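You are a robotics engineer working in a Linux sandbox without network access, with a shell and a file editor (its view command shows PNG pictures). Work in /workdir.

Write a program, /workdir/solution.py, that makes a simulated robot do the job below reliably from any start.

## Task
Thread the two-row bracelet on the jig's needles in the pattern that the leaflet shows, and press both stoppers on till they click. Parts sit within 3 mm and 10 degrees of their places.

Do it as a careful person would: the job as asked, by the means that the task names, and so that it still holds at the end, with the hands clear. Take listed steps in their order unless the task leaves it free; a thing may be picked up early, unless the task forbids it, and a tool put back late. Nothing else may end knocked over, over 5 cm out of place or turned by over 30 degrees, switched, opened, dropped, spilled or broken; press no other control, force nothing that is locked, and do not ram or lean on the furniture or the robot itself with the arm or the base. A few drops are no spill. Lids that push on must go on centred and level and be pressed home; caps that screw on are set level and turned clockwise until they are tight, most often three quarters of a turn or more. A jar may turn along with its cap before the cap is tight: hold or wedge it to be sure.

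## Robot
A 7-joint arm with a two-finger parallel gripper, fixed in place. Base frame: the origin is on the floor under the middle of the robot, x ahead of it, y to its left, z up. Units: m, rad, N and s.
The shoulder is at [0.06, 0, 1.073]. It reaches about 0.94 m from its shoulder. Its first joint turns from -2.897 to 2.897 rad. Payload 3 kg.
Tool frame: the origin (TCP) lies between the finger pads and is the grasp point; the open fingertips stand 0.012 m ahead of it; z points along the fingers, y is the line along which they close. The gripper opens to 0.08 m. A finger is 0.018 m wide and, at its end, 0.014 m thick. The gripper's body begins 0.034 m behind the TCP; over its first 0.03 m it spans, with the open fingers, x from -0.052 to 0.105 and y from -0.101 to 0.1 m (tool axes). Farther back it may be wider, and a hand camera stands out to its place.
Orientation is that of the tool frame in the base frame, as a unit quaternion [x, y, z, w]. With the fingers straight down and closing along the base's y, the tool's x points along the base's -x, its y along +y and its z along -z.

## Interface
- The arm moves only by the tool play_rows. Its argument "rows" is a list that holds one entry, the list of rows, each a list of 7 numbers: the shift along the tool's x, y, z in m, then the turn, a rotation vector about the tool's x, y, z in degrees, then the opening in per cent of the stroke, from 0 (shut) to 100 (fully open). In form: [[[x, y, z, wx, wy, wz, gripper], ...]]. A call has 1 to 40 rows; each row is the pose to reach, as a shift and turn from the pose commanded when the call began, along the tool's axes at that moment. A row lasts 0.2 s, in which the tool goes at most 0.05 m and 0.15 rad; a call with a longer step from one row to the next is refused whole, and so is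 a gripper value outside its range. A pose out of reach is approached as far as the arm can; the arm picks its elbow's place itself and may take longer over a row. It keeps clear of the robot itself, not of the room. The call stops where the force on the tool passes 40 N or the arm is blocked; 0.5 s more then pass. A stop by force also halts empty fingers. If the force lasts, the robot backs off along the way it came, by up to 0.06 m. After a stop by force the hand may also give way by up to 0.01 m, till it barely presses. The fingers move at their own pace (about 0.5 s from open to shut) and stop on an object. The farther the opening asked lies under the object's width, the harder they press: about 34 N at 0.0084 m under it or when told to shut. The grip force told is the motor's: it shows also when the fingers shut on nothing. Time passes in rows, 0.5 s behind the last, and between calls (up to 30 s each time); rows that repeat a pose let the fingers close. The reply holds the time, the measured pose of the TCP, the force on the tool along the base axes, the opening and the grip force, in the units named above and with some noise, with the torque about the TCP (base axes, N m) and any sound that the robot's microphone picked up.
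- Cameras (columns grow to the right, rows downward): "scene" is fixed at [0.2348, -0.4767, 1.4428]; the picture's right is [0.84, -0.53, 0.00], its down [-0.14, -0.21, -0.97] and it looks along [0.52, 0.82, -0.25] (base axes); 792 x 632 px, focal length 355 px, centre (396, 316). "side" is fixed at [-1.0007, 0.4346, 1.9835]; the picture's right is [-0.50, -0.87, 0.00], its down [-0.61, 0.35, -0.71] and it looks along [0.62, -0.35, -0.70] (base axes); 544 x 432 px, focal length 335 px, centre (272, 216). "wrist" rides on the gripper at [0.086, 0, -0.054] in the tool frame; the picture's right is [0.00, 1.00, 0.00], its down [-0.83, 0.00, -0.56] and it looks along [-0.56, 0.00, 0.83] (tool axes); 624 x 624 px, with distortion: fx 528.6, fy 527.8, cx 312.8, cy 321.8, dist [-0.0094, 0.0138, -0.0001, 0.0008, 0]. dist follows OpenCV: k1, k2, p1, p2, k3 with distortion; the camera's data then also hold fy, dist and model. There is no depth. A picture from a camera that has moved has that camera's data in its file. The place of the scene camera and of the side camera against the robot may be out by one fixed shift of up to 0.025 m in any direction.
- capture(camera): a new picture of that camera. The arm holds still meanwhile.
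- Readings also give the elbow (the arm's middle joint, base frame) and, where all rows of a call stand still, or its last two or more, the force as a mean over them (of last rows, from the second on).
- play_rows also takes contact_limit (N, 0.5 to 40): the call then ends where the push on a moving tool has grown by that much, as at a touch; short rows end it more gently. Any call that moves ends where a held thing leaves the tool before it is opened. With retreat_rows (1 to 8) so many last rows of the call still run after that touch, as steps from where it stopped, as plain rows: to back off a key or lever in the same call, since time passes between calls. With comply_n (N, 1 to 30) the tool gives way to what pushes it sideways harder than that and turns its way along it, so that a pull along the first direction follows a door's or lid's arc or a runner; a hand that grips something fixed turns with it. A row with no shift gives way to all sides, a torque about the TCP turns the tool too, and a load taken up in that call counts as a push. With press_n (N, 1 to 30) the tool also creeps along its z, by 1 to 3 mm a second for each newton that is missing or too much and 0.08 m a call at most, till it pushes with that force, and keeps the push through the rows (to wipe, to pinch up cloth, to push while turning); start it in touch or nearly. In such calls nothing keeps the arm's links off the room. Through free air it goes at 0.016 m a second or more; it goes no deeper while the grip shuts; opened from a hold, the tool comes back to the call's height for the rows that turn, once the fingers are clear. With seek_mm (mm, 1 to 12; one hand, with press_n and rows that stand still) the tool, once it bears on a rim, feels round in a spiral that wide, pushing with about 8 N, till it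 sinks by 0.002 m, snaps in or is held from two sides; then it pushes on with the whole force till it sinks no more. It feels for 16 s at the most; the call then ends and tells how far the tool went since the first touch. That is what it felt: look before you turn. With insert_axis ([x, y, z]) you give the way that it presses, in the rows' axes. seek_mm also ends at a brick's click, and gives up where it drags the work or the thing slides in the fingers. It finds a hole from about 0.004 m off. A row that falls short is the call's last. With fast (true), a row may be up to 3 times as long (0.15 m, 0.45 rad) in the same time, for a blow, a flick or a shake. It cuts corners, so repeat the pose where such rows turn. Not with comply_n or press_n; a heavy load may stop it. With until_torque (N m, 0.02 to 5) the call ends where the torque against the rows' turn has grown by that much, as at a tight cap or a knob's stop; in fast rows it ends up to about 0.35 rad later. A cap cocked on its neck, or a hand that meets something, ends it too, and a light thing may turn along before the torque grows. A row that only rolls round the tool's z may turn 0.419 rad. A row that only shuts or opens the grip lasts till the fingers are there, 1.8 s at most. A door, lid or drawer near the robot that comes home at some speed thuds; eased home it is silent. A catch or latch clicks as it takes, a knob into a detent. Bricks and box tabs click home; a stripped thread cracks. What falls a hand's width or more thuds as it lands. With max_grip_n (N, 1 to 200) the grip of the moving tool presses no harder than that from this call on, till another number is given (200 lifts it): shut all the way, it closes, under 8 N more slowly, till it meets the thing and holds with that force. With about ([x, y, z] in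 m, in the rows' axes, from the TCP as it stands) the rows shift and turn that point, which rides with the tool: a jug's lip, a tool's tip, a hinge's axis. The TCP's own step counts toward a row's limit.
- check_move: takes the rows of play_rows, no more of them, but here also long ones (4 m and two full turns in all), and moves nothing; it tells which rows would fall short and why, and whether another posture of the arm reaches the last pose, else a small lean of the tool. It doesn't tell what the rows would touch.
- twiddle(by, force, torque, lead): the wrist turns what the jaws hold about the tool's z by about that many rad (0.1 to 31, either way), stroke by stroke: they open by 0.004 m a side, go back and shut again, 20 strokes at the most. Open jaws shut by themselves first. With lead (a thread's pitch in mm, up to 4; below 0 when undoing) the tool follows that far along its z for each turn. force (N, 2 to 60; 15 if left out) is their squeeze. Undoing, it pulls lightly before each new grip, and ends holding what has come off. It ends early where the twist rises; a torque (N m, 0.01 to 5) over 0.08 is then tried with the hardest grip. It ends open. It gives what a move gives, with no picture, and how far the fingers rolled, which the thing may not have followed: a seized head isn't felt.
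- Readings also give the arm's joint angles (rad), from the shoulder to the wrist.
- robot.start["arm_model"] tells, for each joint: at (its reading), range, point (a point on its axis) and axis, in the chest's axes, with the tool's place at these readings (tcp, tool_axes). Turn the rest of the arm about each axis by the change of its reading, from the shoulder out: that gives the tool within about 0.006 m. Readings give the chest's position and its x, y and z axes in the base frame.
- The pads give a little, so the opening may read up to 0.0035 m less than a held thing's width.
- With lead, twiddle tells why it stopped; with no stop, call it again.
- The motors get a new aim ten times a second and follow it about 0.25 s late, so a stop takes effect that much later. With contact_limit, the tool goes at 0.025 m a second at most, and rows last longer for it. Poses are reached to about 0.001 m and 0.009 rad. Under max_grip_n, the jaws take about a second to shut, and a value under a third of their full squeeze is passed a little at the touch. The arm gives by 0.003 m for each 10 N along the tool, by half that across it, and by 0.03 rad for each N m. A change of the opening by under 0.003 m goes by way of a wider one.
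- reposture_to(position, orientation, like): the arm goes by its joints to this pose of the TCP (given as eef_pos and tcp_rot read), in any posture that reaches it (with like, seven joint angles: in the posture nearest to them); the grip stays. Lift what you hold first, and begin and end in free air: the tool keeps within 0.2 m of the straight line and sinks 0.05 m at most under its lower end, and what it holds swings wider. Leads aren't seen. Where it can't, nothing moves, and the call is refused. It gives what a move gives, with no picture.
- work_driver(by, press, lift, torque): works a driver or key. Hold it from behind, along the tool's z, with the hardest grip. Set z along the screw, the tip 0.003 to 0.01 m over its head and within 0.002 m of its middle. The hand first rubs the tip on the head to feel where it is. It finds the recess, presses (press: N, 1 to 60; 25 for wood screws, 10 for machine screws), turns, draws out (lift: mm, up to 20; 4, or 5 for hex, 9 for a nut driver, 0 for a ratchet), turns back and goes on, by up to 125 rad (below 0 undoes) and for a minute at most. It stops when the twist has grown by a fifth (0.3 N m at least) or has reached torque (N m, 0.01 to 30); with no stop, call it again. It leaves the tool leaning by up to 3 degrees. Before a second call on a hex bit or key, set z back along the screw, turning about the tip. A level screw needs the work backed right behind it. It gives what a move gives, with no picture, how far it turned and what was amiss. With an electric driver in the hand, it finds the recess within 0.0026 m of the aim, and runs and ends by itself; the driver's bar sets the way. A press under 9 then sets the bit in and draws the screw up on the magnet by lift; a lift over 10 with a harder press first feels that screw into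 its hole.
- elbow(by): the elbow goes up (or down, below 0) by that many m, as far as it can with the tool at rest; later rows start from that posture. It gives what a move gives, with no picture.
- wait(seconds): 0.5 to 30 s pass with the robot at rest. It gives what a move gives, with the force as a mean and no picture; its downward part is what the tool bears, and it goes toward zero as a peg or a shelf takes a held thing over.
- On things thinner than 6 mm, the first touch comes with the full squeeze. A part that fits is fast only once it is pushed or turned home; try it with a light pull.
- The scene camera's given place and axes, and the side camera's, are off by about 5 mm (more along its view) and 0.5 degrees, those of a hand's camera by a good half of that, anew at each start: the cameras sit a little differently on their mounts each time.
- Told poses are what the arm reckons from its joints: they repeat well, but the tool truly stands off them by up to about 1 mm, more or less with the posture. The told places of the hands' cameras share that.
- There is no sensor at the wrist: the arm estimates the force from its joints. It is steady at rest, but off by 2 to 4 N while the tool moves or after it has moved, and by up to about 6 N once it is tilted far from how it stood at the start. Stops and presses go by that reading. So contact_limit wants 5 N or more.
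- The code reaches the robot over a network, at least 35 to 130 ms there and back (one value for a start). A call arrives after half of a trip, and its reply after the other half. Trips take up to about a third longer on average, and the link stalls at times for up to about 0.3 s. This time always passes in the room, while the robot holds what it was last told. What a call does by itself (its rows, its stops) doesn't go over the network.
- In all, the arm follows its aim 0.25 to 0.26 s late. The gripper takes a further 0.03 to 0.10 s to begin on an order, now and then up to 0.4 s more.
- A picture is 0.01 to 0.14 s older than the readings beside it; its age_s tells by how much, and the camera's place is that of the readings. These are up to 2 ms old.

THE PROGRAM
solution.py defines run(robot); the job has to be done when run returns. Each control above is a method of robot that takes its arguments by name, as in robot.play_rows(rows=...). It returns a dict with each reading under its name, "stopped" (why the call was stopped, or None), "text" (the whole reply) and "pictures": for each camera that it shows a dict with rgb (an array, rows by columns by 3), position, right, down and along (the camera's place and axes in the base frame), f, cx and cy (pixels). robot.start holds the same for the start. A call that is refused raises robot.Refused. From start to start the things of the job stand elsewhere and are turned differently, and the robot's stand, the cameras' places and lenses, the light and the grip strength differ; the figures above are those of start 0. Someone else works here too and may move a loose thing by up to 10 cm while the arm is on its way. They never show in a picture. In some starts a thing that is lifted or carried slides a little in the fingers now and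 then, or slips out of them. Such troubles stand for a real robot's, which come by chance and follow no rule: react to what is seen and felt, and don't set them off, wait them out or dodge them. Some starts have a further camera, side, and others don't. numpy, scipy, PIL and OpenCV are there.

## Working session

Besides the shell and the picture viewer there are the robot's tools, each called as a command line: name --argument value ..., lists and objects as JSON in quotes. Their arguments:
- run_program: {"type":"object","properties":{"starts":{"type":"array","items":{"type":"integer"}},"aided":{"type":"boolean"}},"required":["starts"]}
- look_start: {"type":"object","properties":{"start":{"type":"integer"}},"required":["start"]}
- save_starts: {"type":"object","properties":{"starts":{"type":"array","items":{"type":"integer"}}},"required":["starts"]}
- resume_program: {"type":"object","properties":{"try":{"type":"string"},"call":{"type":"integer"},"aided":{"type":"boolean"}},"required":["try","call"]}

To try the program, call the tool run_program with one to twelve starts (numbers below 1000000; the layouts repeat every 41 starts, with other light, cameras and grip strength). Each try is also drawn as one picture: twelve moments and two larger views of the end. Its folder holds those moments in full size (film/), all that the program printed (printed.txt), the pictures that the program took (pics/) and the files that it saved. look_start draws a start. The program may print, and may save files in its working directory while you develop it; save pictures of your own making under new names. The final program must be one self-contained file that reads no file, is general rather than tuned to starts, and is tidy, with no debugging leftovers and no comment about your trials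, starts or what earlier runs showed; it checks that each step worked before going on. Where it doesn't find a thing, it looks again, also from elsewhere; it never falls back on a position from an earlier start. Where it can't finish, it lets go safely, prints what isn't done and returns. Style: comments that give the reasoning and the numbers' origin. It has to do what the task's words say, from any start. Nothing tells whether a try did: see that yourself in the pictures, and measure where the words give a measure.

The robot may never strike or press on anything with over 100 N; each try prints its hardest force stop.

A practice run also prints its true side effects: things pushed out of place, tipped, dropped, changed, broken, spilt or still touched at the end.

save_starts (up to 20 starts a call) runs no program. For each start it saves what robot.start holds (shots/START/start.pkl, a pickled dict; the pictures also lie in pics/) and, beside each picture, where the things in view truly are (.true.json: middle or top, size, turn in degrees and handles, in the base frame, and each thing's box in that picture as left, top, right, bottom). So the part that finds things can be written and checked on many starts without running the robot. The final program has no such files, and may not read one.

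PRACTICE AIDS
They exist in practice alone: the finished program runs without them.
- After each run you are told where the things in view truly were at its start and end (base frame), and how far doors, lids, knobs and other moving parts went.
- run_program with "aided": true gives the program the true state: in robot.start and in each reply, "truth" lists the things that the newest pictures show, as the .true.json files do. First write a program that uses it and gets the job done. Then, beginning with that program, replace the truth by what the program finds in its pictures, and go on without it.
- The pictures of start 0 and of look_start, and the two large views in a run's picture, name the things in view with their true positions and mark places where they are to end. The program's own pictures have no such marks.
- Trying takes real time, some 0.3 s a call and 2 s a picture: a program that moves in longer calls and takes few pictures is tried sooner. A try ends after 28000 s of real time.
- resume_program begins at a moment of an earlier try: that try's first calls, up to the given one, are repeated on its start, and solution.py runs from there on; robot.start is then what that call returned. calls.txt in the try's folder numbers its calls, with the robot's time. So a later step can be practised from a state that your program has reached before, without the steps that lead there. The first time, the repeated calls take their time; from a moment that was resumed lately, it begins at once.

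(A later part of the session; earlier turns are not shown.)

```bash
cd /workdir; ls src dev; wc -l src/*; cat dev/final.sh; grep -n "def find_jig" -A70 src/h_job.py src/*.py | head -150
```

```text
dev:
__pycache__
a.png
a.py
az.py
az2.py
az3.py
b.png
base.py
c.png
c2.py
calcheck.py
call.py
calres.py
calz.py
carry.py
cmp.py
colrep.py
cols.pkl
colstat.pkl
colstat.py
cover.py
det.pkl
devhead.py
devtail.py
dr.py
drops.py
drops2.py
drops3.py
endcheck.py
exp1.py
exp2.py
faint.pkl
faint.py
final.py
final.sh
geo.py
h.py
heldtruth.py
heldview.py
jigs.pkl
joints.py
leaf89.py
leafall.py
lib0.py
load.py
midcheck.py
missview.py
mk.sh
mkx.sh
mos.py
needleview.py
plancmp.py
plans.py
restore.py
rooms.pkl
rooms.py
rows.pkl
rows2.pkl
rows3.pkl
scene.png
sheet.py
show.py
shutfit.pkl
shutfit.py
shutstat.py
sol012.py
src012
src021
src025
src030
src031
src046
src048
src051
startonly.py
startposes.py
stereo.py
sub.py
sum.sh
surcheck.py
t.py
t2.py
tipfit.py
tipfit2.py
tipres.py
tipshape.py
topple.py
truthat.py
why.py
wrist.png
wrist2.py
wrist3.py
wristall.py
x_press_only.py
zall.py

src:
a_base.py
b_see.py
c_room.py
d_leaf.py
e_find.py
f_plan.py
g_arm.py
h_job.py
  296 src/a_base.py
  174 src/b_see.py
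  197 src/c_room.py
   41 src/d_leaf.py
  100 src/e_find.py
  244 src/f_plan.py
  128 src/g_arm.py
  506 src/h_job.py
 1686 total
cd /workdir; cat src/[a-z]_*.py | grep -v '# DEV$' > ${1:-solution.py}; python -m py_compile ${1:-solution.py}
src/h_job.py:81:    def find_jig(self):
src/h_job.py-82-        """Looks down from high over everything till the jig shows twice. Other furniture may stand round the robot, so
src/h_job.py-83-        the hand first goes where the scene camera suggests, and only then sweeps ever farther from where it began."""
src/h_job.py-84-        arm, began = self.arm, heading(self.arm.aim[:3, 3])
src/h_job.py-85-
src/h_job.py-86-        def stand(azimuth, radius, pitch):
src/h_job.py-87-            return pose(turn("z", azimuth) @ [radius, 0, TABLE_GUESS + 0.43], hand(azimuth, pitch))
src/h_job.py-88-
src/h_job.py-89-        scene = View(arm.robot.start["pictures"]["scene"], np.eye(4))
src/h_job.py-90-        hints = [heading(place) for place, _ in jig_proposals(scene, SHOULDER, 0.8, 15)
src/h_job.py-91-                 if 0.3 < np.linalg.norm((place - SHOULDER)[:2]) < 0.75]  # where the arm can work with fingers down
src/h_job.py-92-        # A picture spans some 60 degrees of the sweep, which ends short of the first joint's end and of the mast.
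src/h_job.py-93-        azimuths = np.clip(hints[:2] + [began + offset for offset in (0, -35, 35, -70, 70)], -140, 100)
src/h_job.py-94-        trace("search", round(began), azimuths)  # DEV
src/h_job.py-95-        # The arm may start twisted beside the robot's camera mast, where rows would wind it further, or even behind it.
src/h_job.py-96-        if not arm.untwist(stand(np.clip(azimuths[0], began - 50, began + 50), 0.45, 8)) and began > 80:
src/h_job.py-97-            arm.unhook()
src/h_job.py-98-        for radius, pitch in ((0.45, 8), (0.40, 0), (0.5, 16)):
src/h_job.py-99-            for azimuth in azimuths:
src/h_job.py-100-                arm.move(*[stand(a, radius, pitch) for a in np.linspace(heading(arm.aim[:3, 3]), azimuth, 5)[1:]])
src/h_job.py-101-                jig = spot_jig(arm.look())
src/h_job.py-102-                if jig is None:
src/h_job.py-103-                    continue
src/h_job.py-104-                self.room = Room(jig)
src/h_job.py-105-                arm.move(self.sight([0, 0, 0], hand(self.room.yaw, 20), 0.4))
src/h_job.py-106-                if np.isfinite(mark_pixels(arm.look(), jig)[:, 0]).sum() >= 4:
src/h_job.py-107-                    return
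src/h_job.py-108-                self.room = None
src/h_job.py-109-        raise Unfinished("the jig was not found")
src/h_job.py-110-
src/h_job.py-111-    def feel_table(self):
src/h_job.py-112-        """The table's height by a light touch on the needle tips, or None. The pictures cannot tell a higher table
src/h_job.py-113-        from a lower camera, so their height may be out by as much as the camera's seat."""
src/h_job.py-114-        arm, tips, height = self.arm, self.over_jig(0, NEEDLE_TIP + TIP_AHEAD), None
src/h_job.py-115-        arm.jaw = PITCH - 14 * MM  # a finger is 14 mm thick, so each has its middle over a needle
src/h_job.py-116-        self.travel(raised(tips, 18 * MM))
src/h_job.py-117-        while height is None and arm.aim[2, 3] > tips[2, 3] - 15 * MM:
src/h_job.py-118-            arm.move(raised(tips, -18 * MM), stride=MM, contact_limit=TOUCH)
src/h_job.py-119-            pressed = raised(arm.aim, -3 * MM)
src/h_job.py-120-            arm.play([pressed] * 3)
src/h_job.py-121-            if arm.measured()[2, 3] - pressed[2, 3] > 1.5 * MM:  # held up, so it was not noise that stopped the hand
src/h_job.py-122-                height = arm.measured()[2, 3] - TIP_AHEAD - NEEDLE_TIP
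src/h_job.py-123-        arm.move(self.over_jig(0))
src/h_job.py-124-        arm.jaw = STROKE
src/h_job.py-125-        return height
src/h_job.py-126-
src/h_job.py-127-    def calibrate(self):
src/h_job.py-128-        """The camera's told seat is off by some 3 mm. Seen from all round, the far marks and the near needle tips
src/h_job.py-129-        give both that error and the needles' place; tells whether they agree. Only the last joint turns meanwhile, so
src/h_job.py-130-        the arm's own error stays what it will be when threading. The mat round the plate gives the light's colour."""
src/h_job.py-131-        arm, jig, sightings, mat = self.arm, self.room.jig, [], []
src/h_job.py-132-        ring = rectangle(PLATE + 40 * MM, 0, 4 * MM)
src/h_job.py-133-        for yaw in (0, 30, 60, 120, 145, 170, -60, -30):  # at 90 degrees one needle would hide the other
src/h_job.py-134-            self.travel(self.over_jig(yaw))
src/h_job.py-135-            view = arm.look()
src/h_job.py-136-            sightings.append((view, mark_pixels(view, jig)))
src/h_job.py-137-            jig, arm.fix, _ = fit_jig(sightings, jig, True)  # at once, as a half turn would double the seat's error
src/h_job.py-138-            pixels = view.project(apply(jig, ring))
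src/h_job.py-139-            mat.append(view.sample(pixels[None])[0][view.free(pixels) > 0])
src/h_job.py-140-        # With the seat known, the marks are sought once more, which mends any that were mistaken at first.
src/h_job.py-141-        for view, _ in sightings:
src/h_job.py-142-            view.frame = view.told @ arm.fix
src/h_job.py-143-        sightings = [(view, np.r_[mark_pixels(view, jig), tip_pixels(view, jig)]) for view, _ in sightings]
src/h_job.py-144-        self.room.jig = jig
src/h_job.py-145-        table = self.feel_table()
src/h_job.py-146-        if table is None:
src/h_job.py-147-            return False
src/h_job.py-148-        trace("felt", round(table * 1e3, 2), "seen", round(jig[2, 3] * 1e3, 2))  # DEV
src/h_job.py-149-        jig, arm.fix, miss = fit_jig(sightings, raised(jig, table - jig[2, 3]), True)
src/h_job.py-150-        trace("jig", jig[:3, 3] * 1e3, round(heading(jig[:3, 0]), 2), round(miss, 2), arm.fix[:3, 3] * 1e3, [int(np.isfinite(m[:, 0]).sum()) for _, m in sightings])  # DEV
src/h_job.py-151-        self.room = Room(jig, np.median(np.concatenate(mat), 0))
--
src/h_job.py:81:    def find_jig(self):
src/h_job.py-82-        """Looks down from high over everything till the jig shows twice. Other furniture may stand round the robot, so
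src/h_job.py-83-        the hand first goes where the scene camera suggests, and only then sweeps ever farther from where it began."""
src/h_job.py-84-        arm, began = self.arm, heading(self.arm.aim[:3, 3])
src/h_job.py-85-
src/h_job.py-86-        def stand(azimuth, radius, pitch):
src/h_job.py-87-            return pose(turn("z", azimuth) @ [radius, 0, TABLE_GUESS + 0.43], hand(azimuth, pitch))
src/h_job.py-88-
src/h_job.py-89-        scene = View(arm.robot.start["pictures"]["scene"], np.eye(4))
src/h_job.py-90-        hints = [heading(place) for place, _ in jig_proposals(scene, SHOULDER, 0.8, 15)
src/h_job.py-91-                 if 0.3 < np.linalg.norm((place - SHOULDER)[:2]) < 0.75]  # where the arm can work with fingers down
src/h_job.py-92-        # A picture spans some 60 degrees of the sweep, which ends short of the first joint's end and of the mast.
src/h_job.py-93-        azimuths = np.clip(hints[:2] + [began + offset for offset in (0, -35, 35, -70, 70)], -140, 100)
src/h_job.py-94-        trace("search", round(began), azimuths)  # DEV
src/h_job.py-95-        # The arm may start twisted beside the robot's camera mast, where rows would wind it further, or even behind it.
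src/h_job.py-96-        if not arm.untwist(stand(np.clip(azimuths[0], began - 50, began + 50), 0.45, 8)) and began > 80:
src/h_job.py-97-            arm.unhook()
src/h_job.py-98-        for radius, pitch in ((0.45, 8), (0.40, 0), (0.5, 16)):
src/h_job.py-99-            for azimuth in azimuths:
src/h_job.py-100-                arm.move(*[stand(a, radius, pitch) for a in np.linspace(heading(arm.aim[:3, 3]), azimuth, 5)[1:]])
src/h_job.py-101-                jig = spot_jig(arm.look())
src/h_job.py-102-                if jig is None:
src/h_job.py-103-                    continue
src/h_job.py-104-                self.room = Room(jig)
src/h_job.py-105-                arm.move(self.sight([0, 0, 0], hand(self.room.yaw, 20), 0.4))
src/h_job.py-106-                if np.isfinite(mark_pixels(arm.look(), jig)[:, 0]).sum() >= 4:
src/h_job.py-107-                    return
src/h_job.py-108-                self.room = None
src/h_job.py-109-        raise Unfinished("the jig was not found")
src/h_job.py-110-
src/h_job.py-111-    def feel_table(self):
src/h_job.py-112-        """The table's height by a light touch on the needle tips, or None. The pictures cannot tell a higher table
src/h_job.py-113-        from a lower camera, so their height may be out by as much as the camera's seat."""
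src/h_job.py-114-        arm, tips, height = self.arm, self.over_jig(0, NEEDLE_TIP + TIP_AHEAD), None
src/h_job.py-115-        arm.jaw = PITCH - 14 * MM  # a finger is 14 mm thick, so each has its middle over a needle
src/h_job.py-116-        self.travel(raised(tips, 18 * MM))
src/h_job.py-117-        while height is None and arm.aim[2, 3] > tips[2, 3] - 15 * MM:
src/h_job.py-118-            arm.move(raised(tips, -18 * MM), stride=MM, contact_limit=TOUCH)
src/h_job.py-119-            pressed = raised(arm.aim, -3 * MM)
src/h_job.py-120-            arm.play([pressed] * 3)
src/h_job.py-121-            if arm.measured()[2, 3] - pressed[2, 3] > 1.5 * MM:  # held up, so it was not noise that stopped the hand
src/h_job.py-122-                height = arm.measured()[2, 3] - TIP_AHEAD - NEEDLE_TIP
src/h_job.py-123-        arm.move(self.over_jig(0))
src/h_job.py-124-        arm.jaw = STROKE
src/h_job.py-125-        return height
src/h_job.py-126-
src/h_job.py-127-    def calibrate(self):
src/h_job.py-128-        """The camera's told seat is off by some 3 mm. Seen from all round, the far marks and the near needle tips
src/h_job.py-129-        give both that error and the needles' place; tells whether they agree. Only the last joint turns meanwhile, so
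src/h_job.py-130-        the arm's own error stays what it will be when threading. The mat round the plate gives the light's colour."""
src/h_job.py-131-        arm, jig, sightings, mat = self.arm, self.room.jig, [], []
src/h_job.py-132-        ring = rectangle(PLATE + 40 * MM, 0, 4 * MM)
src/h_job.py-133-        for yaw in (0, 30, 60, 120, 145, 170, -60, -30):  # at 90 degrees one needle would hide the other
src/h_job.py-134-            self.travel(self.over_jig(yaw))
src/h_job.py-135-            view = arm.look()
src/h_job.py-136-            sightings.append((view, mark_pixels(view, jig)))
src/h_job.py-137-            jig, arm.fix, _ = fit_jig(sightings, jig, True)  # at once, as a half turn would double the seat's error
src/h_job.py-138-            pixels = view.project(apply(jig, ring))
src/h_job.py-139-            mat.append(view.sample(pixels[None])[0][view.free(pixels) > 0])
src/h_job.py-140-        # With the seat known, the marks are sought once more, which mends any that were mistaken at first.
src/h_job.py-141-        for view, _ in sightings:
src/h_job.py-142-            view.frame = view.told @ arm.fix
src/h_job.py-143-        sightings = [(view, np.r_[mark_pixels(view, jig), tip_pixels(view, jig)]) for view, _ in sightings]
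src/h_job.py-144-        self.room.jig = jig
src/h_job.py-145-        table = self.feel_table()
src/h_job.py-146-        if table is None:
src/h_job.py-147-            return False
src/h_job.py-148-        trace("felt", round(table * 1e3, 2), "seen", round(jig[2, 3] * 1e3, 2))  # DEV
src/h_job.py-149-        jig, arm.fix, miss = fit_jig(sightings, raised(jig, table - jig[2, 3]), True)
src/h_job.py-150-        trace("jig", jig[:3, 3] * 1e3, round(heading(jig[:3, 0]), 2), round(miss, 2), arm.fix[:3, 3] * 1e3, [int(np.isfinite(m[:, 0]).sum()) for _, m in sightings])  # DEV
src/h_job.py-151-        self.room = Room(jig, np.median(np.concatenate(mat), 0))
```

```bash
cd /workdir; cp -r src dev/src055; sh dev/final.sh; wc solution.py; awk 'length>120' solution.py; grep -n "truth\|trace\|LOG\|\.info\|open(\|pickle\|DEV" solution.py; sed -n 1,420p solution.py
```

```text
 1642 12126 89576 solution.py
"""Threads the two-row bracelet that the leaflet shows on the jig's needles and presses both stoppers home.

All measuring is done with the wrist camera: the holes leave under a millimetre of play, and the fixed cameras are known
to 25 mm only. The program finds the jig, calibrates the camera on it, reads the leaflet and maps the parts. Then each
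part is looked at from close by, gripped, measured in the fingers, slid on its needle and checked on the stack.

Lengths are in metres and angles in degrees unless noted. A pose is a 4 x 4 matrix, by default in the base frame.
The jig frame stands on the table under the middle of the plate, with x toward the leaflet and y toward the left row.
Sizes and colours of the jig, parts, trays and leaflet are measured from camera pictures of them.
"""
from functools import cached_property

import cv2
import numpy as np
from scipy import ndimage
from scipy.optimize import least_squares
from scipy.spatial.transform import Rotation

MM = 1e-3
UP = np.array([0.0, 0.0, 1.0])

# From the robot's description.
SHOULDER = np.array([0.06, 0.0, 1.073])
STROKE = 80 * MM
TIP_HALF, TIP_AHEAD = 9 * MM, 12 * MM  # half a finger's width; how far its end stands ahead of the TCP

TABLE_GUESS = 0.74  # sets the scale of the first search only; the true height is then seen and felt
PLATE = np.array([80, 120, 14]) * MM
BLOCK = np.array([22, 48, 6]) * MM
# The plate's four screw heads, and the white dot that tells its left from its right.
MARKS = np.array([[-30, 50, 15.4], [-30, -50, 15.4], [30, 50, 15.4], [30, -50, 15.4], [-18, 34, 14.3]]) * MM
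MARK_RADII = np.array([4, 4, 4, 4, 6]) * MM
PITCH = 20 * MM  # between the needles, and between a bar's holes
NEEDLE_TIP, STACK_FOOT, STACK_TOP = 171 * MM, 20 * MM, 161 * MM  # heights; the stoppers sit on STACK_TOP
TIPS = np.array([[0, -PITCH / 2, NEEDLE_TIP], [0, PITCH / 2, NEEDLE_TIP]])


# ---------------------------------------------------------------------------------------------------------------------
# Poses

def turn(axis, degrees):
    return Rotation.from_euler(axis, degrees, degrees=True).as_matrix()


def pose(position=(0, 0, 0), rotation=np.eye(3)):
    out = np.eye(4)
    out[:3, :3], out[:3, 3] = rotation, position
    return out


def inverse(frame):
    return pose(-frame[:3, :3].T @ frame[:3, 3], frame[:3, :3].T)


def apply(frame, points):
    return np.asarray(points) @ frame[:3, :3].T + frame[:3, 3]


def shifted(frame, shift):
    return pose(frame[:3, 3] + shift, frame[:3, :3])


def raised(frame, height):
    return shifted(frame, height * UP)


def hand(yaw, pitch=0.0):
    """The tool's rotation with the fingers down. It leans only about the closing line, so both tips stay level."""
    return turn("z", yaw) @ turn("y", 180 + pitch)


def level_axes(tool):
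    """Axes along the pads, along the closing line and up."""
    return np.c_[np.cross(tool[:3, 1], UP), tool[:3, 1], UP]


def heading(vector):
    return np.degrees(np.arctan2(vector[1], vector[0]))


def wrap(degrees, period=360):
    return (degrees + period / 2) % period - period / 2


def split_yaw(frame):
    """A tool pose's yaw and its remaining lean. The yaw is counted about the middle of the last joint's range, which
    lies 45 degrees from the arm's plane, so that a turn from one yaw to another never crosses that joint's end."""
    quat = Rotation.from_matrix(frame[:3, :3] @ hand(0).T).as_quat()
    middle = heading(frame[:3, 3]) + 45
    yaw = middle + wrap(2 * np.degrees(np.arctan2(quat[2], quat[3])) - middle)
    return yaw, Rotation.from_matrix(hand(yaw).T @ frame[:3, :3]).as_rotvec()


def between(start, end, stride):
    """Poses along a straight line, at most `stride` and 0.125 rad apart (a row may turn 0.15 rad)."""
    (yaw0, lean0), (yaw1, lean1) = split_yaw(start), split_yaw(end)
    angle = np.hypot(np.radians(yaw1 - yaw0), np.linalg.norm(lean1 - lean0))
    count = int(max(1, np.ceil(np.linalg.norm(end[:3, 3] - start[:3, 3]) / stride), np.ceil(angle / 0.125)))
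    return [pose(start[:3, 3] + t * (end[:3, 3] - start[:3, 3]),
                 hand(yaw0 + t * (yaw1 - yaw0)) @ Rotation.from_rotvec(lean0 + t * (lean1 - lean0)).as_matrix())
            for t in np.arange(1, count + 1) / count]


# ---------------------------------------------------------------------------------------------------------------------
# Pictures

def edge_field(rgb, blur, floor):
    """Per pixel, the edge direction as cosine and sine of twice its angle (so either side may be the brighter one),
    and the edge's strength. Gradients are taken relative to the local brightness, which cancels light and colour
    cast; those under `floor` count as grain and fade out."""
    smooth, level = cv2.GaussianBlur(rgb, (0, 0), blur), 8 * (cv2.GaussianBlur(rgb, (0, 0), 6) + 12)
    du, dv = cv2.Sobel(smooth, -1, 1, 0) / level, cv2.Sobel(smooth, -1, 0, 1) / level
    uu, vv, uv = (du * du).sum(-1), (dv * dv).sum(-1), (du * dv).sum(-1)
    power = uu + vv + floor ** 2
    return np.dstack([(uu - vv) / power, 2 * uv / power, (power / floor ** 2) ** 0.25])


def colour_gaps(rgb, white, palette):
    """How far a colour is from each of a palette's, which are shares of the red, green and blue of `white`, a pale
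    surface in the same light. Brightness counts little, since shadows change it and leave the hue. An over-exposed
    channel may truly be higher than it reads."""
    gaps = {}
    for kind, shares in palette.items():
        excess = np.log((rgb + 4) / (white + 4) / shares)
        excess[rgb > 245] = excess.max()
        gaps[kind] = np.linalg.norm([*np.diff(excess), 0.3 * excess.mean()])
    return gaps


def nearest(gaps, among=None):
    return min(among or gaps, key=gaps.get)


class View:
    """A picture with its camera model and a mask of the pixels that nothing known covers.
    `fix` is how the camera truly sits against its told pose."""

    def __init__(self, picture, fix):
        self.rgb = np.asarray(picture["rgb"], np.float32)
        axes = np.array([picture["right"], picture["down"], picture["along"]], float).T
        self.told = pose(picture["position"], Rotation.from_matrix(axes).as_matrix())
        self.frame = self.told @ fix
        self.lens = np.array([[picture["f"], 0, picture["cx"]],
                              [0, picture.get("fy", picture["f"]), picture["cy"]], [0, 0, 1.0]])
        self.dist = np.array(picture.get("dist", np.zeros(5)), float)
        self.open = np.pad(np.ones(np.subtract(self.rgb.shape[:2], 4), np.float32), 2)

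    @cached_property
    def edges(self):
        return edge_field(self.rgb, 1.1, 0.03)

    def cover(self, points, margin):
        """Masks the convex body with these corners, and `margin` pixels round it."""
        local = apply(inverse(self.frame), points)
        if (local[:, 2] > 0.01).any():
            hull = cv2.convexHull(self.pixels(local).astype(np.int32))
            cv2.fillConvexPoly(self.open, hull, 0)
            cv2.polylines(self.open, [hull], True, 0, 2 * margin + 1)

    def free(self, pixels):
        return self.sample(pixels.reshape(-1, *pixels.shape[-2:]), self.open).reshape(pixels.shape[:-1])

    def pixels(self, local):
        """OpenCV's lens model, for points in the camera's frame. Points far outside the picture are clipped."""
        depth = np.maximum(local[..., 2], 1e-3)
        x, y = np.clip(local[..., 0] / depth, -1.5, 1.5), np.clip(local[..., 1] / depth, -1.5, 1.5)
        k1, k2, p1, p2, k3 = self.dist
        r2 = x * x + y * y
        gain = 1 + r2 * (k1 + r2 * (k2 + r2 * k3))
        u = x * gain + 2 * p1 * x * y + p2 * (r2 + 2 * x * x)
        v = y * gain + p1 * (r2 + 2 * y * y) + 2 * p2 * x * y
        return np.stack([u * self.lens[0, 0] + self.lens[0, 2], v * self.lens[1, 1] + self.lens[1, 2]], -1)

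    def project(self, points):
        return self.pixels(apply(inverse(self.frame), points))

    def on_level(self, pixel, height):
        """Where a pixel's ray meets the level plane at this height."""
        flat = cv2.undistortPoints(np.asarray(pixel, float).reshape(1, 1, 2), self.lens, self.dist)
        ray, eye = self.frame[:3, :3] @ np.r_[flat.ravel(), 1], self.frame[:3, 3]
        return eye + ray * (height - eye[2]) / ray[2]

    def sample(self, pixels, image=None):
        image = self.rgb if image is None else image
        grid = np.asarray(pixels, np.float32)
        return cv2.remap(image, grid[..., 0], grid[..., 1], cv2.INTER_LINEAR, borderMode=cv2.BORDER_REPLICATE)

    def flatten(self, frame, xs, ys):
        """The xy plane of `frame` without perspective (rows along xs), and which of its points are in the picture."""
        grid = np.stack([*np.meshgrid(xs, ys, indexing="ij"), np.zeros((len(xs), len(ys)))], -1)
        pixels = self.project(apply(frame, grid))
        return self.sample(pixels), ((pixels >= 0) & (pixels <= np.subtract(self.rgb.shape[1::-1], 1))).all(-1)


# ---------------------------------------------------------------------------------------------------------------------
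# The jig

def jig_template(yaw, step):
    """The jig from above: pale mat, brown plate, grey block and bright marks."""
    ticks = np.arange(-78 * MM, 78.1 * MM, step / 2)
    grid = np.stack([*np.meshgrid(ticks, ticks, indexing="ij")], -1) @ turn("z", yaw)[:2, :2]
    image = np.full(grid.shape[:2] + (3,), (185, 175, 150), np.float32)
    image[(abs(grid) < PLATE[:2] / 2).all(-1)] = (85, 55, 42)
    image[(abs(grid) < BLOCK[:2] / 2).all(-1)] = (95, 98, 105)
    for mark, radius in zip(MARKS, MARK_RADII):
        image[np.linalg.norm(grid - mark[:2], axis=-1) < radius] = (190, 188, 180)
    return cv2.GaussianBlur(image, (0, 0), 1.5)[::2, ::2]


def tones(rgb):
    """Brightness and redness as logarithms, so that the light only adds a constant, which correlation ignores."""
    log = np.log(rgb + 8)
    return np.dstack([log.mean(-1), 3 * (log[..., 0] - log[..., 1])]).astype(np.float32)


def mark_pixels(view, jig):
    """The pixel of each mark's middle, sought within 6 mm of where `jig` puts it; NaN where it does not show."""
    found = np.full((len(MARKS), 2), np.nan)
    step = 0.25 * MM
    ticks = np.arange(-11 * MM, 11.1 * MM, step)
    distance = np.hypot(*np.meshgrid(ticks, ticks))
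    for index, (mark, radius) in enumerate(zip(MARKS, MARK_RADII)):
        patch, seen = view.flatten(jig @ pose(mark), ticks, ticks)
        blue = patch[..., 2]  # the brown plate is darkest in blue
        ground = np.percentile(blue, 30)
        disc, ring = distance < radius, (distance >= radius) & (distance < radius + 2 * MM)
        kernel = (disc / disc.sum() - ring / ring.sum()).astype(np.float32)
        score = cv2.filter2D(np.minimum(blue / ground, 2.2), -1, kernel, borderType=cv2.BORDER_REPLICATE)
        score[distance > 6 * MM] = 0
        row, column = np.unravel_index(score.argmax(), score.shape)
        near = np.hypot(*np.meshgrid(ticks - ticks[column], ticks - ticks[row])) < radius + 1.5 * MM
        if score.max() < 0.5 or not seen[near].all():
            continue
        # The hull of the bright pixels closes a screw's slot; its area has to be about that of the mark.
        level = (ground + np.percentile(blue[near], 80)) / 2
        moments = cv2.moments(cv2.convexHull(cv2.findNonZero(((blue > level) & near).astype(np.uint8))))
        if 0.6 < moments["m00"] * step ** 2 / (np.pi * radius ** 2) < 1.5:
            centre = ticks[0] + np.array([moments["m01"], moments["m10"]]) / moments["m00"] * step
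            found[index] = view.project(apply(jig, mark + [*centre, 0]))
    return found


def fit_jig(sightings, jig, with_camera):
    """Fits the level jig to the pixels of its marks, and of the needle tips where these follow them.
    `with_camera`, the jig keeps its height, and two errors of the robot are fitted instead: the camera's seat, and a
    lean of the hand that its joints do not tell. Returns the jig, the camera's fix and the marks' error in pixels."""
    # How uncertain the jig's place and yaw, the seat (by the robot's description) and the lean (1 mm in 0.2 m) are.
    spread = np.array([0.1, 0.1, 0, 0.1] + [4 * MM] * 3 + [0.008] * 3 + [0.005] * 2 if with_camera
                      else [0.1] * 4 + [0] * 8)

    def unpack(x):
        x = x * spread
        seat, lean = Rotation.from_rotvec([x[7:10], [*x[10:], 0]]).as_matrix()
        return jig @ pose(x[:3], turn("z", np.degrees(x[3]))), pose(x[4:7], seat), lean

    def misses(x):
        frame, fix, lean = unpack(x)
        out = []
        for view, pixels in sightings:
            camera = pose(view.tool[:3, 3] - lean @ view.tool[:3, 3], lean) @ view.told @ fix
            out.append(view.pixels(apply(inverse(camera) @ frame, np.r_[MARKS, TIPS][:len(pixels)])) - pixels)
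        return np.array(out)

    # A sighting is good to 0.4 px; the soft loss keeps a wrong one from pulling hard.
    fit = least_squares(lambda x: np.append(np.nan_to_num(misses(x)), 0.4 * x), 0 * spread, loss="soft_l1", f_scale=0.7)
    return *unpack(fit.x)[:2], np.sqrt(np.mean(np.nan_to_num(misses(fit.x)[:, :len(MARKS)]) ** 2))


def jig_proposals(view, middle, span, yaw_step):
    """Where the picture matches the template, within `span` of `middle`: (place, yaw) pairs, the best first."""
    step = 2 * MM
    ticks = np.arange(-span, span, step)
    flat, seen = view.flatten(pose([*middle[:2], TABLE_GUESS + PLATE[2]]), ticks, ticks)
    image = tones(cv2.GaussianBlur(flat, (0, 0), 0.7))
    half = 39  # of the template's width, in steps
    whole = cv2.erode(seen.astype(np.uint8), np.ones((61, 61), np.uint8))[half:-half, half:-half]
    yaws = np.arange(0, 360, yaw_step)
    scores = np.array([cv2.matchTemplate(image, tones(jig_template(yaw, step)), cv2.TM_CCOEFF_NORMED) * whole
                       for yaw in yaws])
    top = scores.max(0)
    peaks = sorted(np.argwhere((top == ndimage.maximum_filter(top, 25)) & (top > 0.55)), key=lambda at: -top[tuple(at)])
    return [(np.r_[middle[:2] + ticks[at + half], TABLE_GUESS], yaws[scores[:, at[0], at[1]].argmax()]) for at in peaks]


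def spot_jig(view):
    """The jig's pose if it is in this wrist view. The template proposes places, and the marks have to confirm one."""
    middle = view.on_level([312, 260], TABLE_GUESS)  # the middle of what the fingers leave of the picture
    for place, slant in jig_proposals(view, middle, 0.4, 5)[:4]:
        for yaw in (slant, slant + 180):  # only the dot tells these apart
            jig = pose(place, turn("z", yaw))
            marks = mark_pixels(view, jig)
            if np.isfinite(marks[4, 0]) and np.isfinite(marks[:, 0]).sum() >= 4:
                jig, _, miss = fit_jig([(view, marks)], jig, False)
                if miss < 1.5:
                    return jig
    return None


# ---------------------------------------------------------------------------------------------------------------------
# Parts and their outlines. A part's z runs along its hole, a bar's x along its length.

def lathe(profile):
    """Points of a round body, from (radius, height) pairs in mm."""
    angles = np.arange(32) * np.pi / 16
    return np.array([[r * np.cos(a), r * np.sin(a), z] for r, z in profile for a in angles]) * MM


def corners(size):
    return np.array([[x, y, z] for x in (-0.5, 0.5) for y in (-0.5, 0.5) for z in (-0.5, 0.5)]) * size


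BARS = ("spacer", "end")
BEADS = ("cream", "orange", "teal", "blue", "pink")
BEAD_SIZE = np.array([17, 17, 14.85]) * MM  # the height is what a bead adds to the stack
BEAD_HULL = lathe([(4.85 + 3.6 * np.cos(a), side * (4.4 + 3.3 * np.sin(a)))
                   for a in np.linspace(0, np.pi / 2, 6) for side in (-1, 1)])
BEAD_RIM = (2.2 * MM, 6.85 * MM)  # radius and height of the hole's visible rim
SIZE = {"spacer": np.array([39, 12, 8]) * MM, "end": np.array([39, 14, 10]) * MM,
        "stopper": np.array([14, 14, 14]) * MM}
BEVEL = np.array([0.25, 0.15, 0.5]) * MM  # a bar's rounded edges make it look this much smaller
HULL = {"spacer": corners(SIZE["spacer"] - BEVEL), "end": corners(SIZE["end"] - BEVEL),
        "stopper": lathe([(6.2, -7), (7, -6), (7, 5), (5.6, 7)]),  # a stopper's hole is at its lower end only
        "tip": lathe([(1.5, -8), (1.5, -4.6), (0.45, 0), (0.25, 0.35)])}  # the top of a needle
RIM = {"spacer": (2.35 * MM, 3.8 * MM), "end": (2.35 * MM, 4.8 * MM), "stopper": (2.8 * MM, 6.8 * MM)}
# Colours against the table mat. Blue and pink beads and the plate are listed so that they are not taken for parts.
COLOURS = {"end": (0.93, 0.98, 1.09), "spacer": (1.08, 0.87, 0.37), "stopper": (0.235, 0.25, 0.29),
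           "cream": (1.21, 1.19, 1.09), "orange": (1.17, 0.55, 0.27), "teal": (0.24, 0.72, 0.81),
           "blue": (0.25, 0.39, 1.06), "pink": (1.19, 0.65, 0.96), "plate": (0.43, 0.35, 0.33)}
OUTLINE = 64  # points round a part's silhouette
DOUBT = 0.015  # a pull toward the expected pose, just strong enough to decide where the edges say nothing


class Part:
    """A part and its pose. `support` and `bore` tell how well silhouette and holes matched the picture's edges
    (1 is perfect), `distance` from how far it was seen, `failures` how often it has been tried for."""

    def __init__(self, kind, frame):
        self.kind, self.frame = kind, frame
        self.size, self.hull = SIZE.get(kind, BEAD_SIZE), HULL.get(kind, BEAD_HULL)
        self.holes = [-PITCH / 2, PITCH / 2] if kind in BARS else [] if kind == "tip" else [0.0]
        self.rim = RIM.get(kind, BEAD_RIM)
        self.support, self.bore, self.distance, self.failures = 0.0, 0.0, np.inf, 0

    def copy(self):
        return Part(self.kind, self.frame.copy())

    @property
    def at(self):
        return self.frame[:3, 3]

    @property
    def upright(self):
        """Beads and bars may have either face up, a stopper only its closed end."""
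        return (self.frame[2, 2] if self.kind == "stopper" else abs(self.frame[2, 2])) > 0.999

    @property
    def trusted(self):
        """Whether it may go straight on a needle. Other parts are first set down in the open and looked at anew."""
        return self.upright and self.failures <= 3

    @property
    def height(self):
        return self.size[2] if abs(self.frame[2, 2]) > 0.999 else np.ptp(self.hull @ self.frame[2, :3])

    def outline(self, view):
        """Points along the silhouette and then the visible hole rims, in the part's frame, and for each point a
        second one a little farther along, which gives the edge's direction."""
        pixels = view.project(apply(self.frame, self.hull)).astype(np.float32)
        order = cv2.convexHull(pixels, returnPoints=False).ravel()
        ring = np.append(order, order[0])
        run = np.r_[0, np.cumsum(np.linalg.norm(np.diff(pixels[ring], axis=0), axis=1) + 1e-6)]
        places = (np.arange(OUTLINE) + 0.5) / OUTLINE * run[-1]
        points = np.stack([np.interp(places, run, c) for c in self.hull[ring].T], -1)
        ahead = np.stack([np.interp((places + run[-1] / 400) % run[-1], run, c) for c in self.hull[ring].T], -1)
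        eye = apply(inverse(self.frame), view.frame[:3, 3])
        facing = -eye[2] if self.kind == "stopper" else abs(eye[2])
        angles, radius, level = np.arange(16) * np.pi / 8, self.rim[0], np.full(16, np.sign(eye[2]) * self.rim[1])
        for x in self.holes if facing > 0.3 * np.linalg.norm(eye) else []:  # a rim seen flatter is just a line
            rims = [np.c_[x + radius * np.cos(a), radius * np.sin(a), level] for a in (angles, angles + 0.05)]
            points, ahead = np.r_[points, rims[0]], np.r_[ahead, rims[1]]
        return points, ahead


def agreement(view, outline, frames):
    """For each pose and outline point: how well the picture's edge runs along it (-1 to 1), and how strong it is."""
    camera = inverse(view.frame) @ frames
    here, ahead = (view.pixels(points @ camera[:, :3, :3].transpose(0, 2, 1) + camera[:, None, :3, 3])
                   for points in outline)
    du, dv = np.moveaxis(ahead - here, -1, 0)
    field = view.sample(here, view.edges)
    along = (field[..., 0] * (dv * dv - du * du) - field[..., 1] * 2 * du * dv) / (du * du + dv * dv + 1e-12)
    return along * view.free(here), field[..., 2]


def settle(view, part, spread, axes, tries=400, doubt=0.0):
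    """Moves the part till its outline lies on the picture's edges. `spread` is how uncertain its three shifts and
    three turns (rad) about `axes` are; zero holds one fixed. Poses are drawn at random and the draw narrows on the
    best twelve, which gets past the false edges of shadows and highlights."""
    dice = np.random.default_rng(0)
    spread = np.asarray(spread, float)
    start, used = part.frame, spread > 0
    mean, root = np.zeros(used.sum()), np.eye(used.sum())
    weights = np.linspace(1, 0.1, 12) ** 2
    for count in (tries, tries // 2, 100, 100, 100, 100):
        draws = mean + dice.standard_normal((count, len(mean))) @ root.T
        six = np.zeros((count, 6))
        six[:, used] = draws * spread[used]
        frames = np.tile(start, (count, 1, 1))
        frames[:, :3, 3] += six[:, :3] @ axes.T
        frames[:, :3, :3] = Rotation.from_rotvec(six[:, 3:] @ axes.T).as_matrix() @ start[:3, :3]
        along, strength = agreement(view, part.outline(view), frames)
        best = np.argsort(doubt * (draws ** 2).sum(1) - (along * strength).mean(1))[:len(weights)]
        mean = np.average(draws[best], 0, weights)
        scatter = np.atleast_2d(np.cov(draws[best].T, aweights=weights))
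        root = np.linalg.cholesky(1.3 * scatter + 1e-6 * np.eye(len(mean)))  # widened, or it would narrow too soon
        part.frame = frames[best[0]]
    seen = view.free(view.project(apply(part.frame, part.outline(view)[0])))
    along = agreement(view, part.outline(view), part.frame[None])[0][0]
    part.support = along[:OUTLINE].sum() / max(seen[:OUTLINE].sum(), 24)  # a mostly hidden part cannot score high
    part.bore = along[OUTLINE:].mean() if len(along) > OUTLINE else 0.0
```

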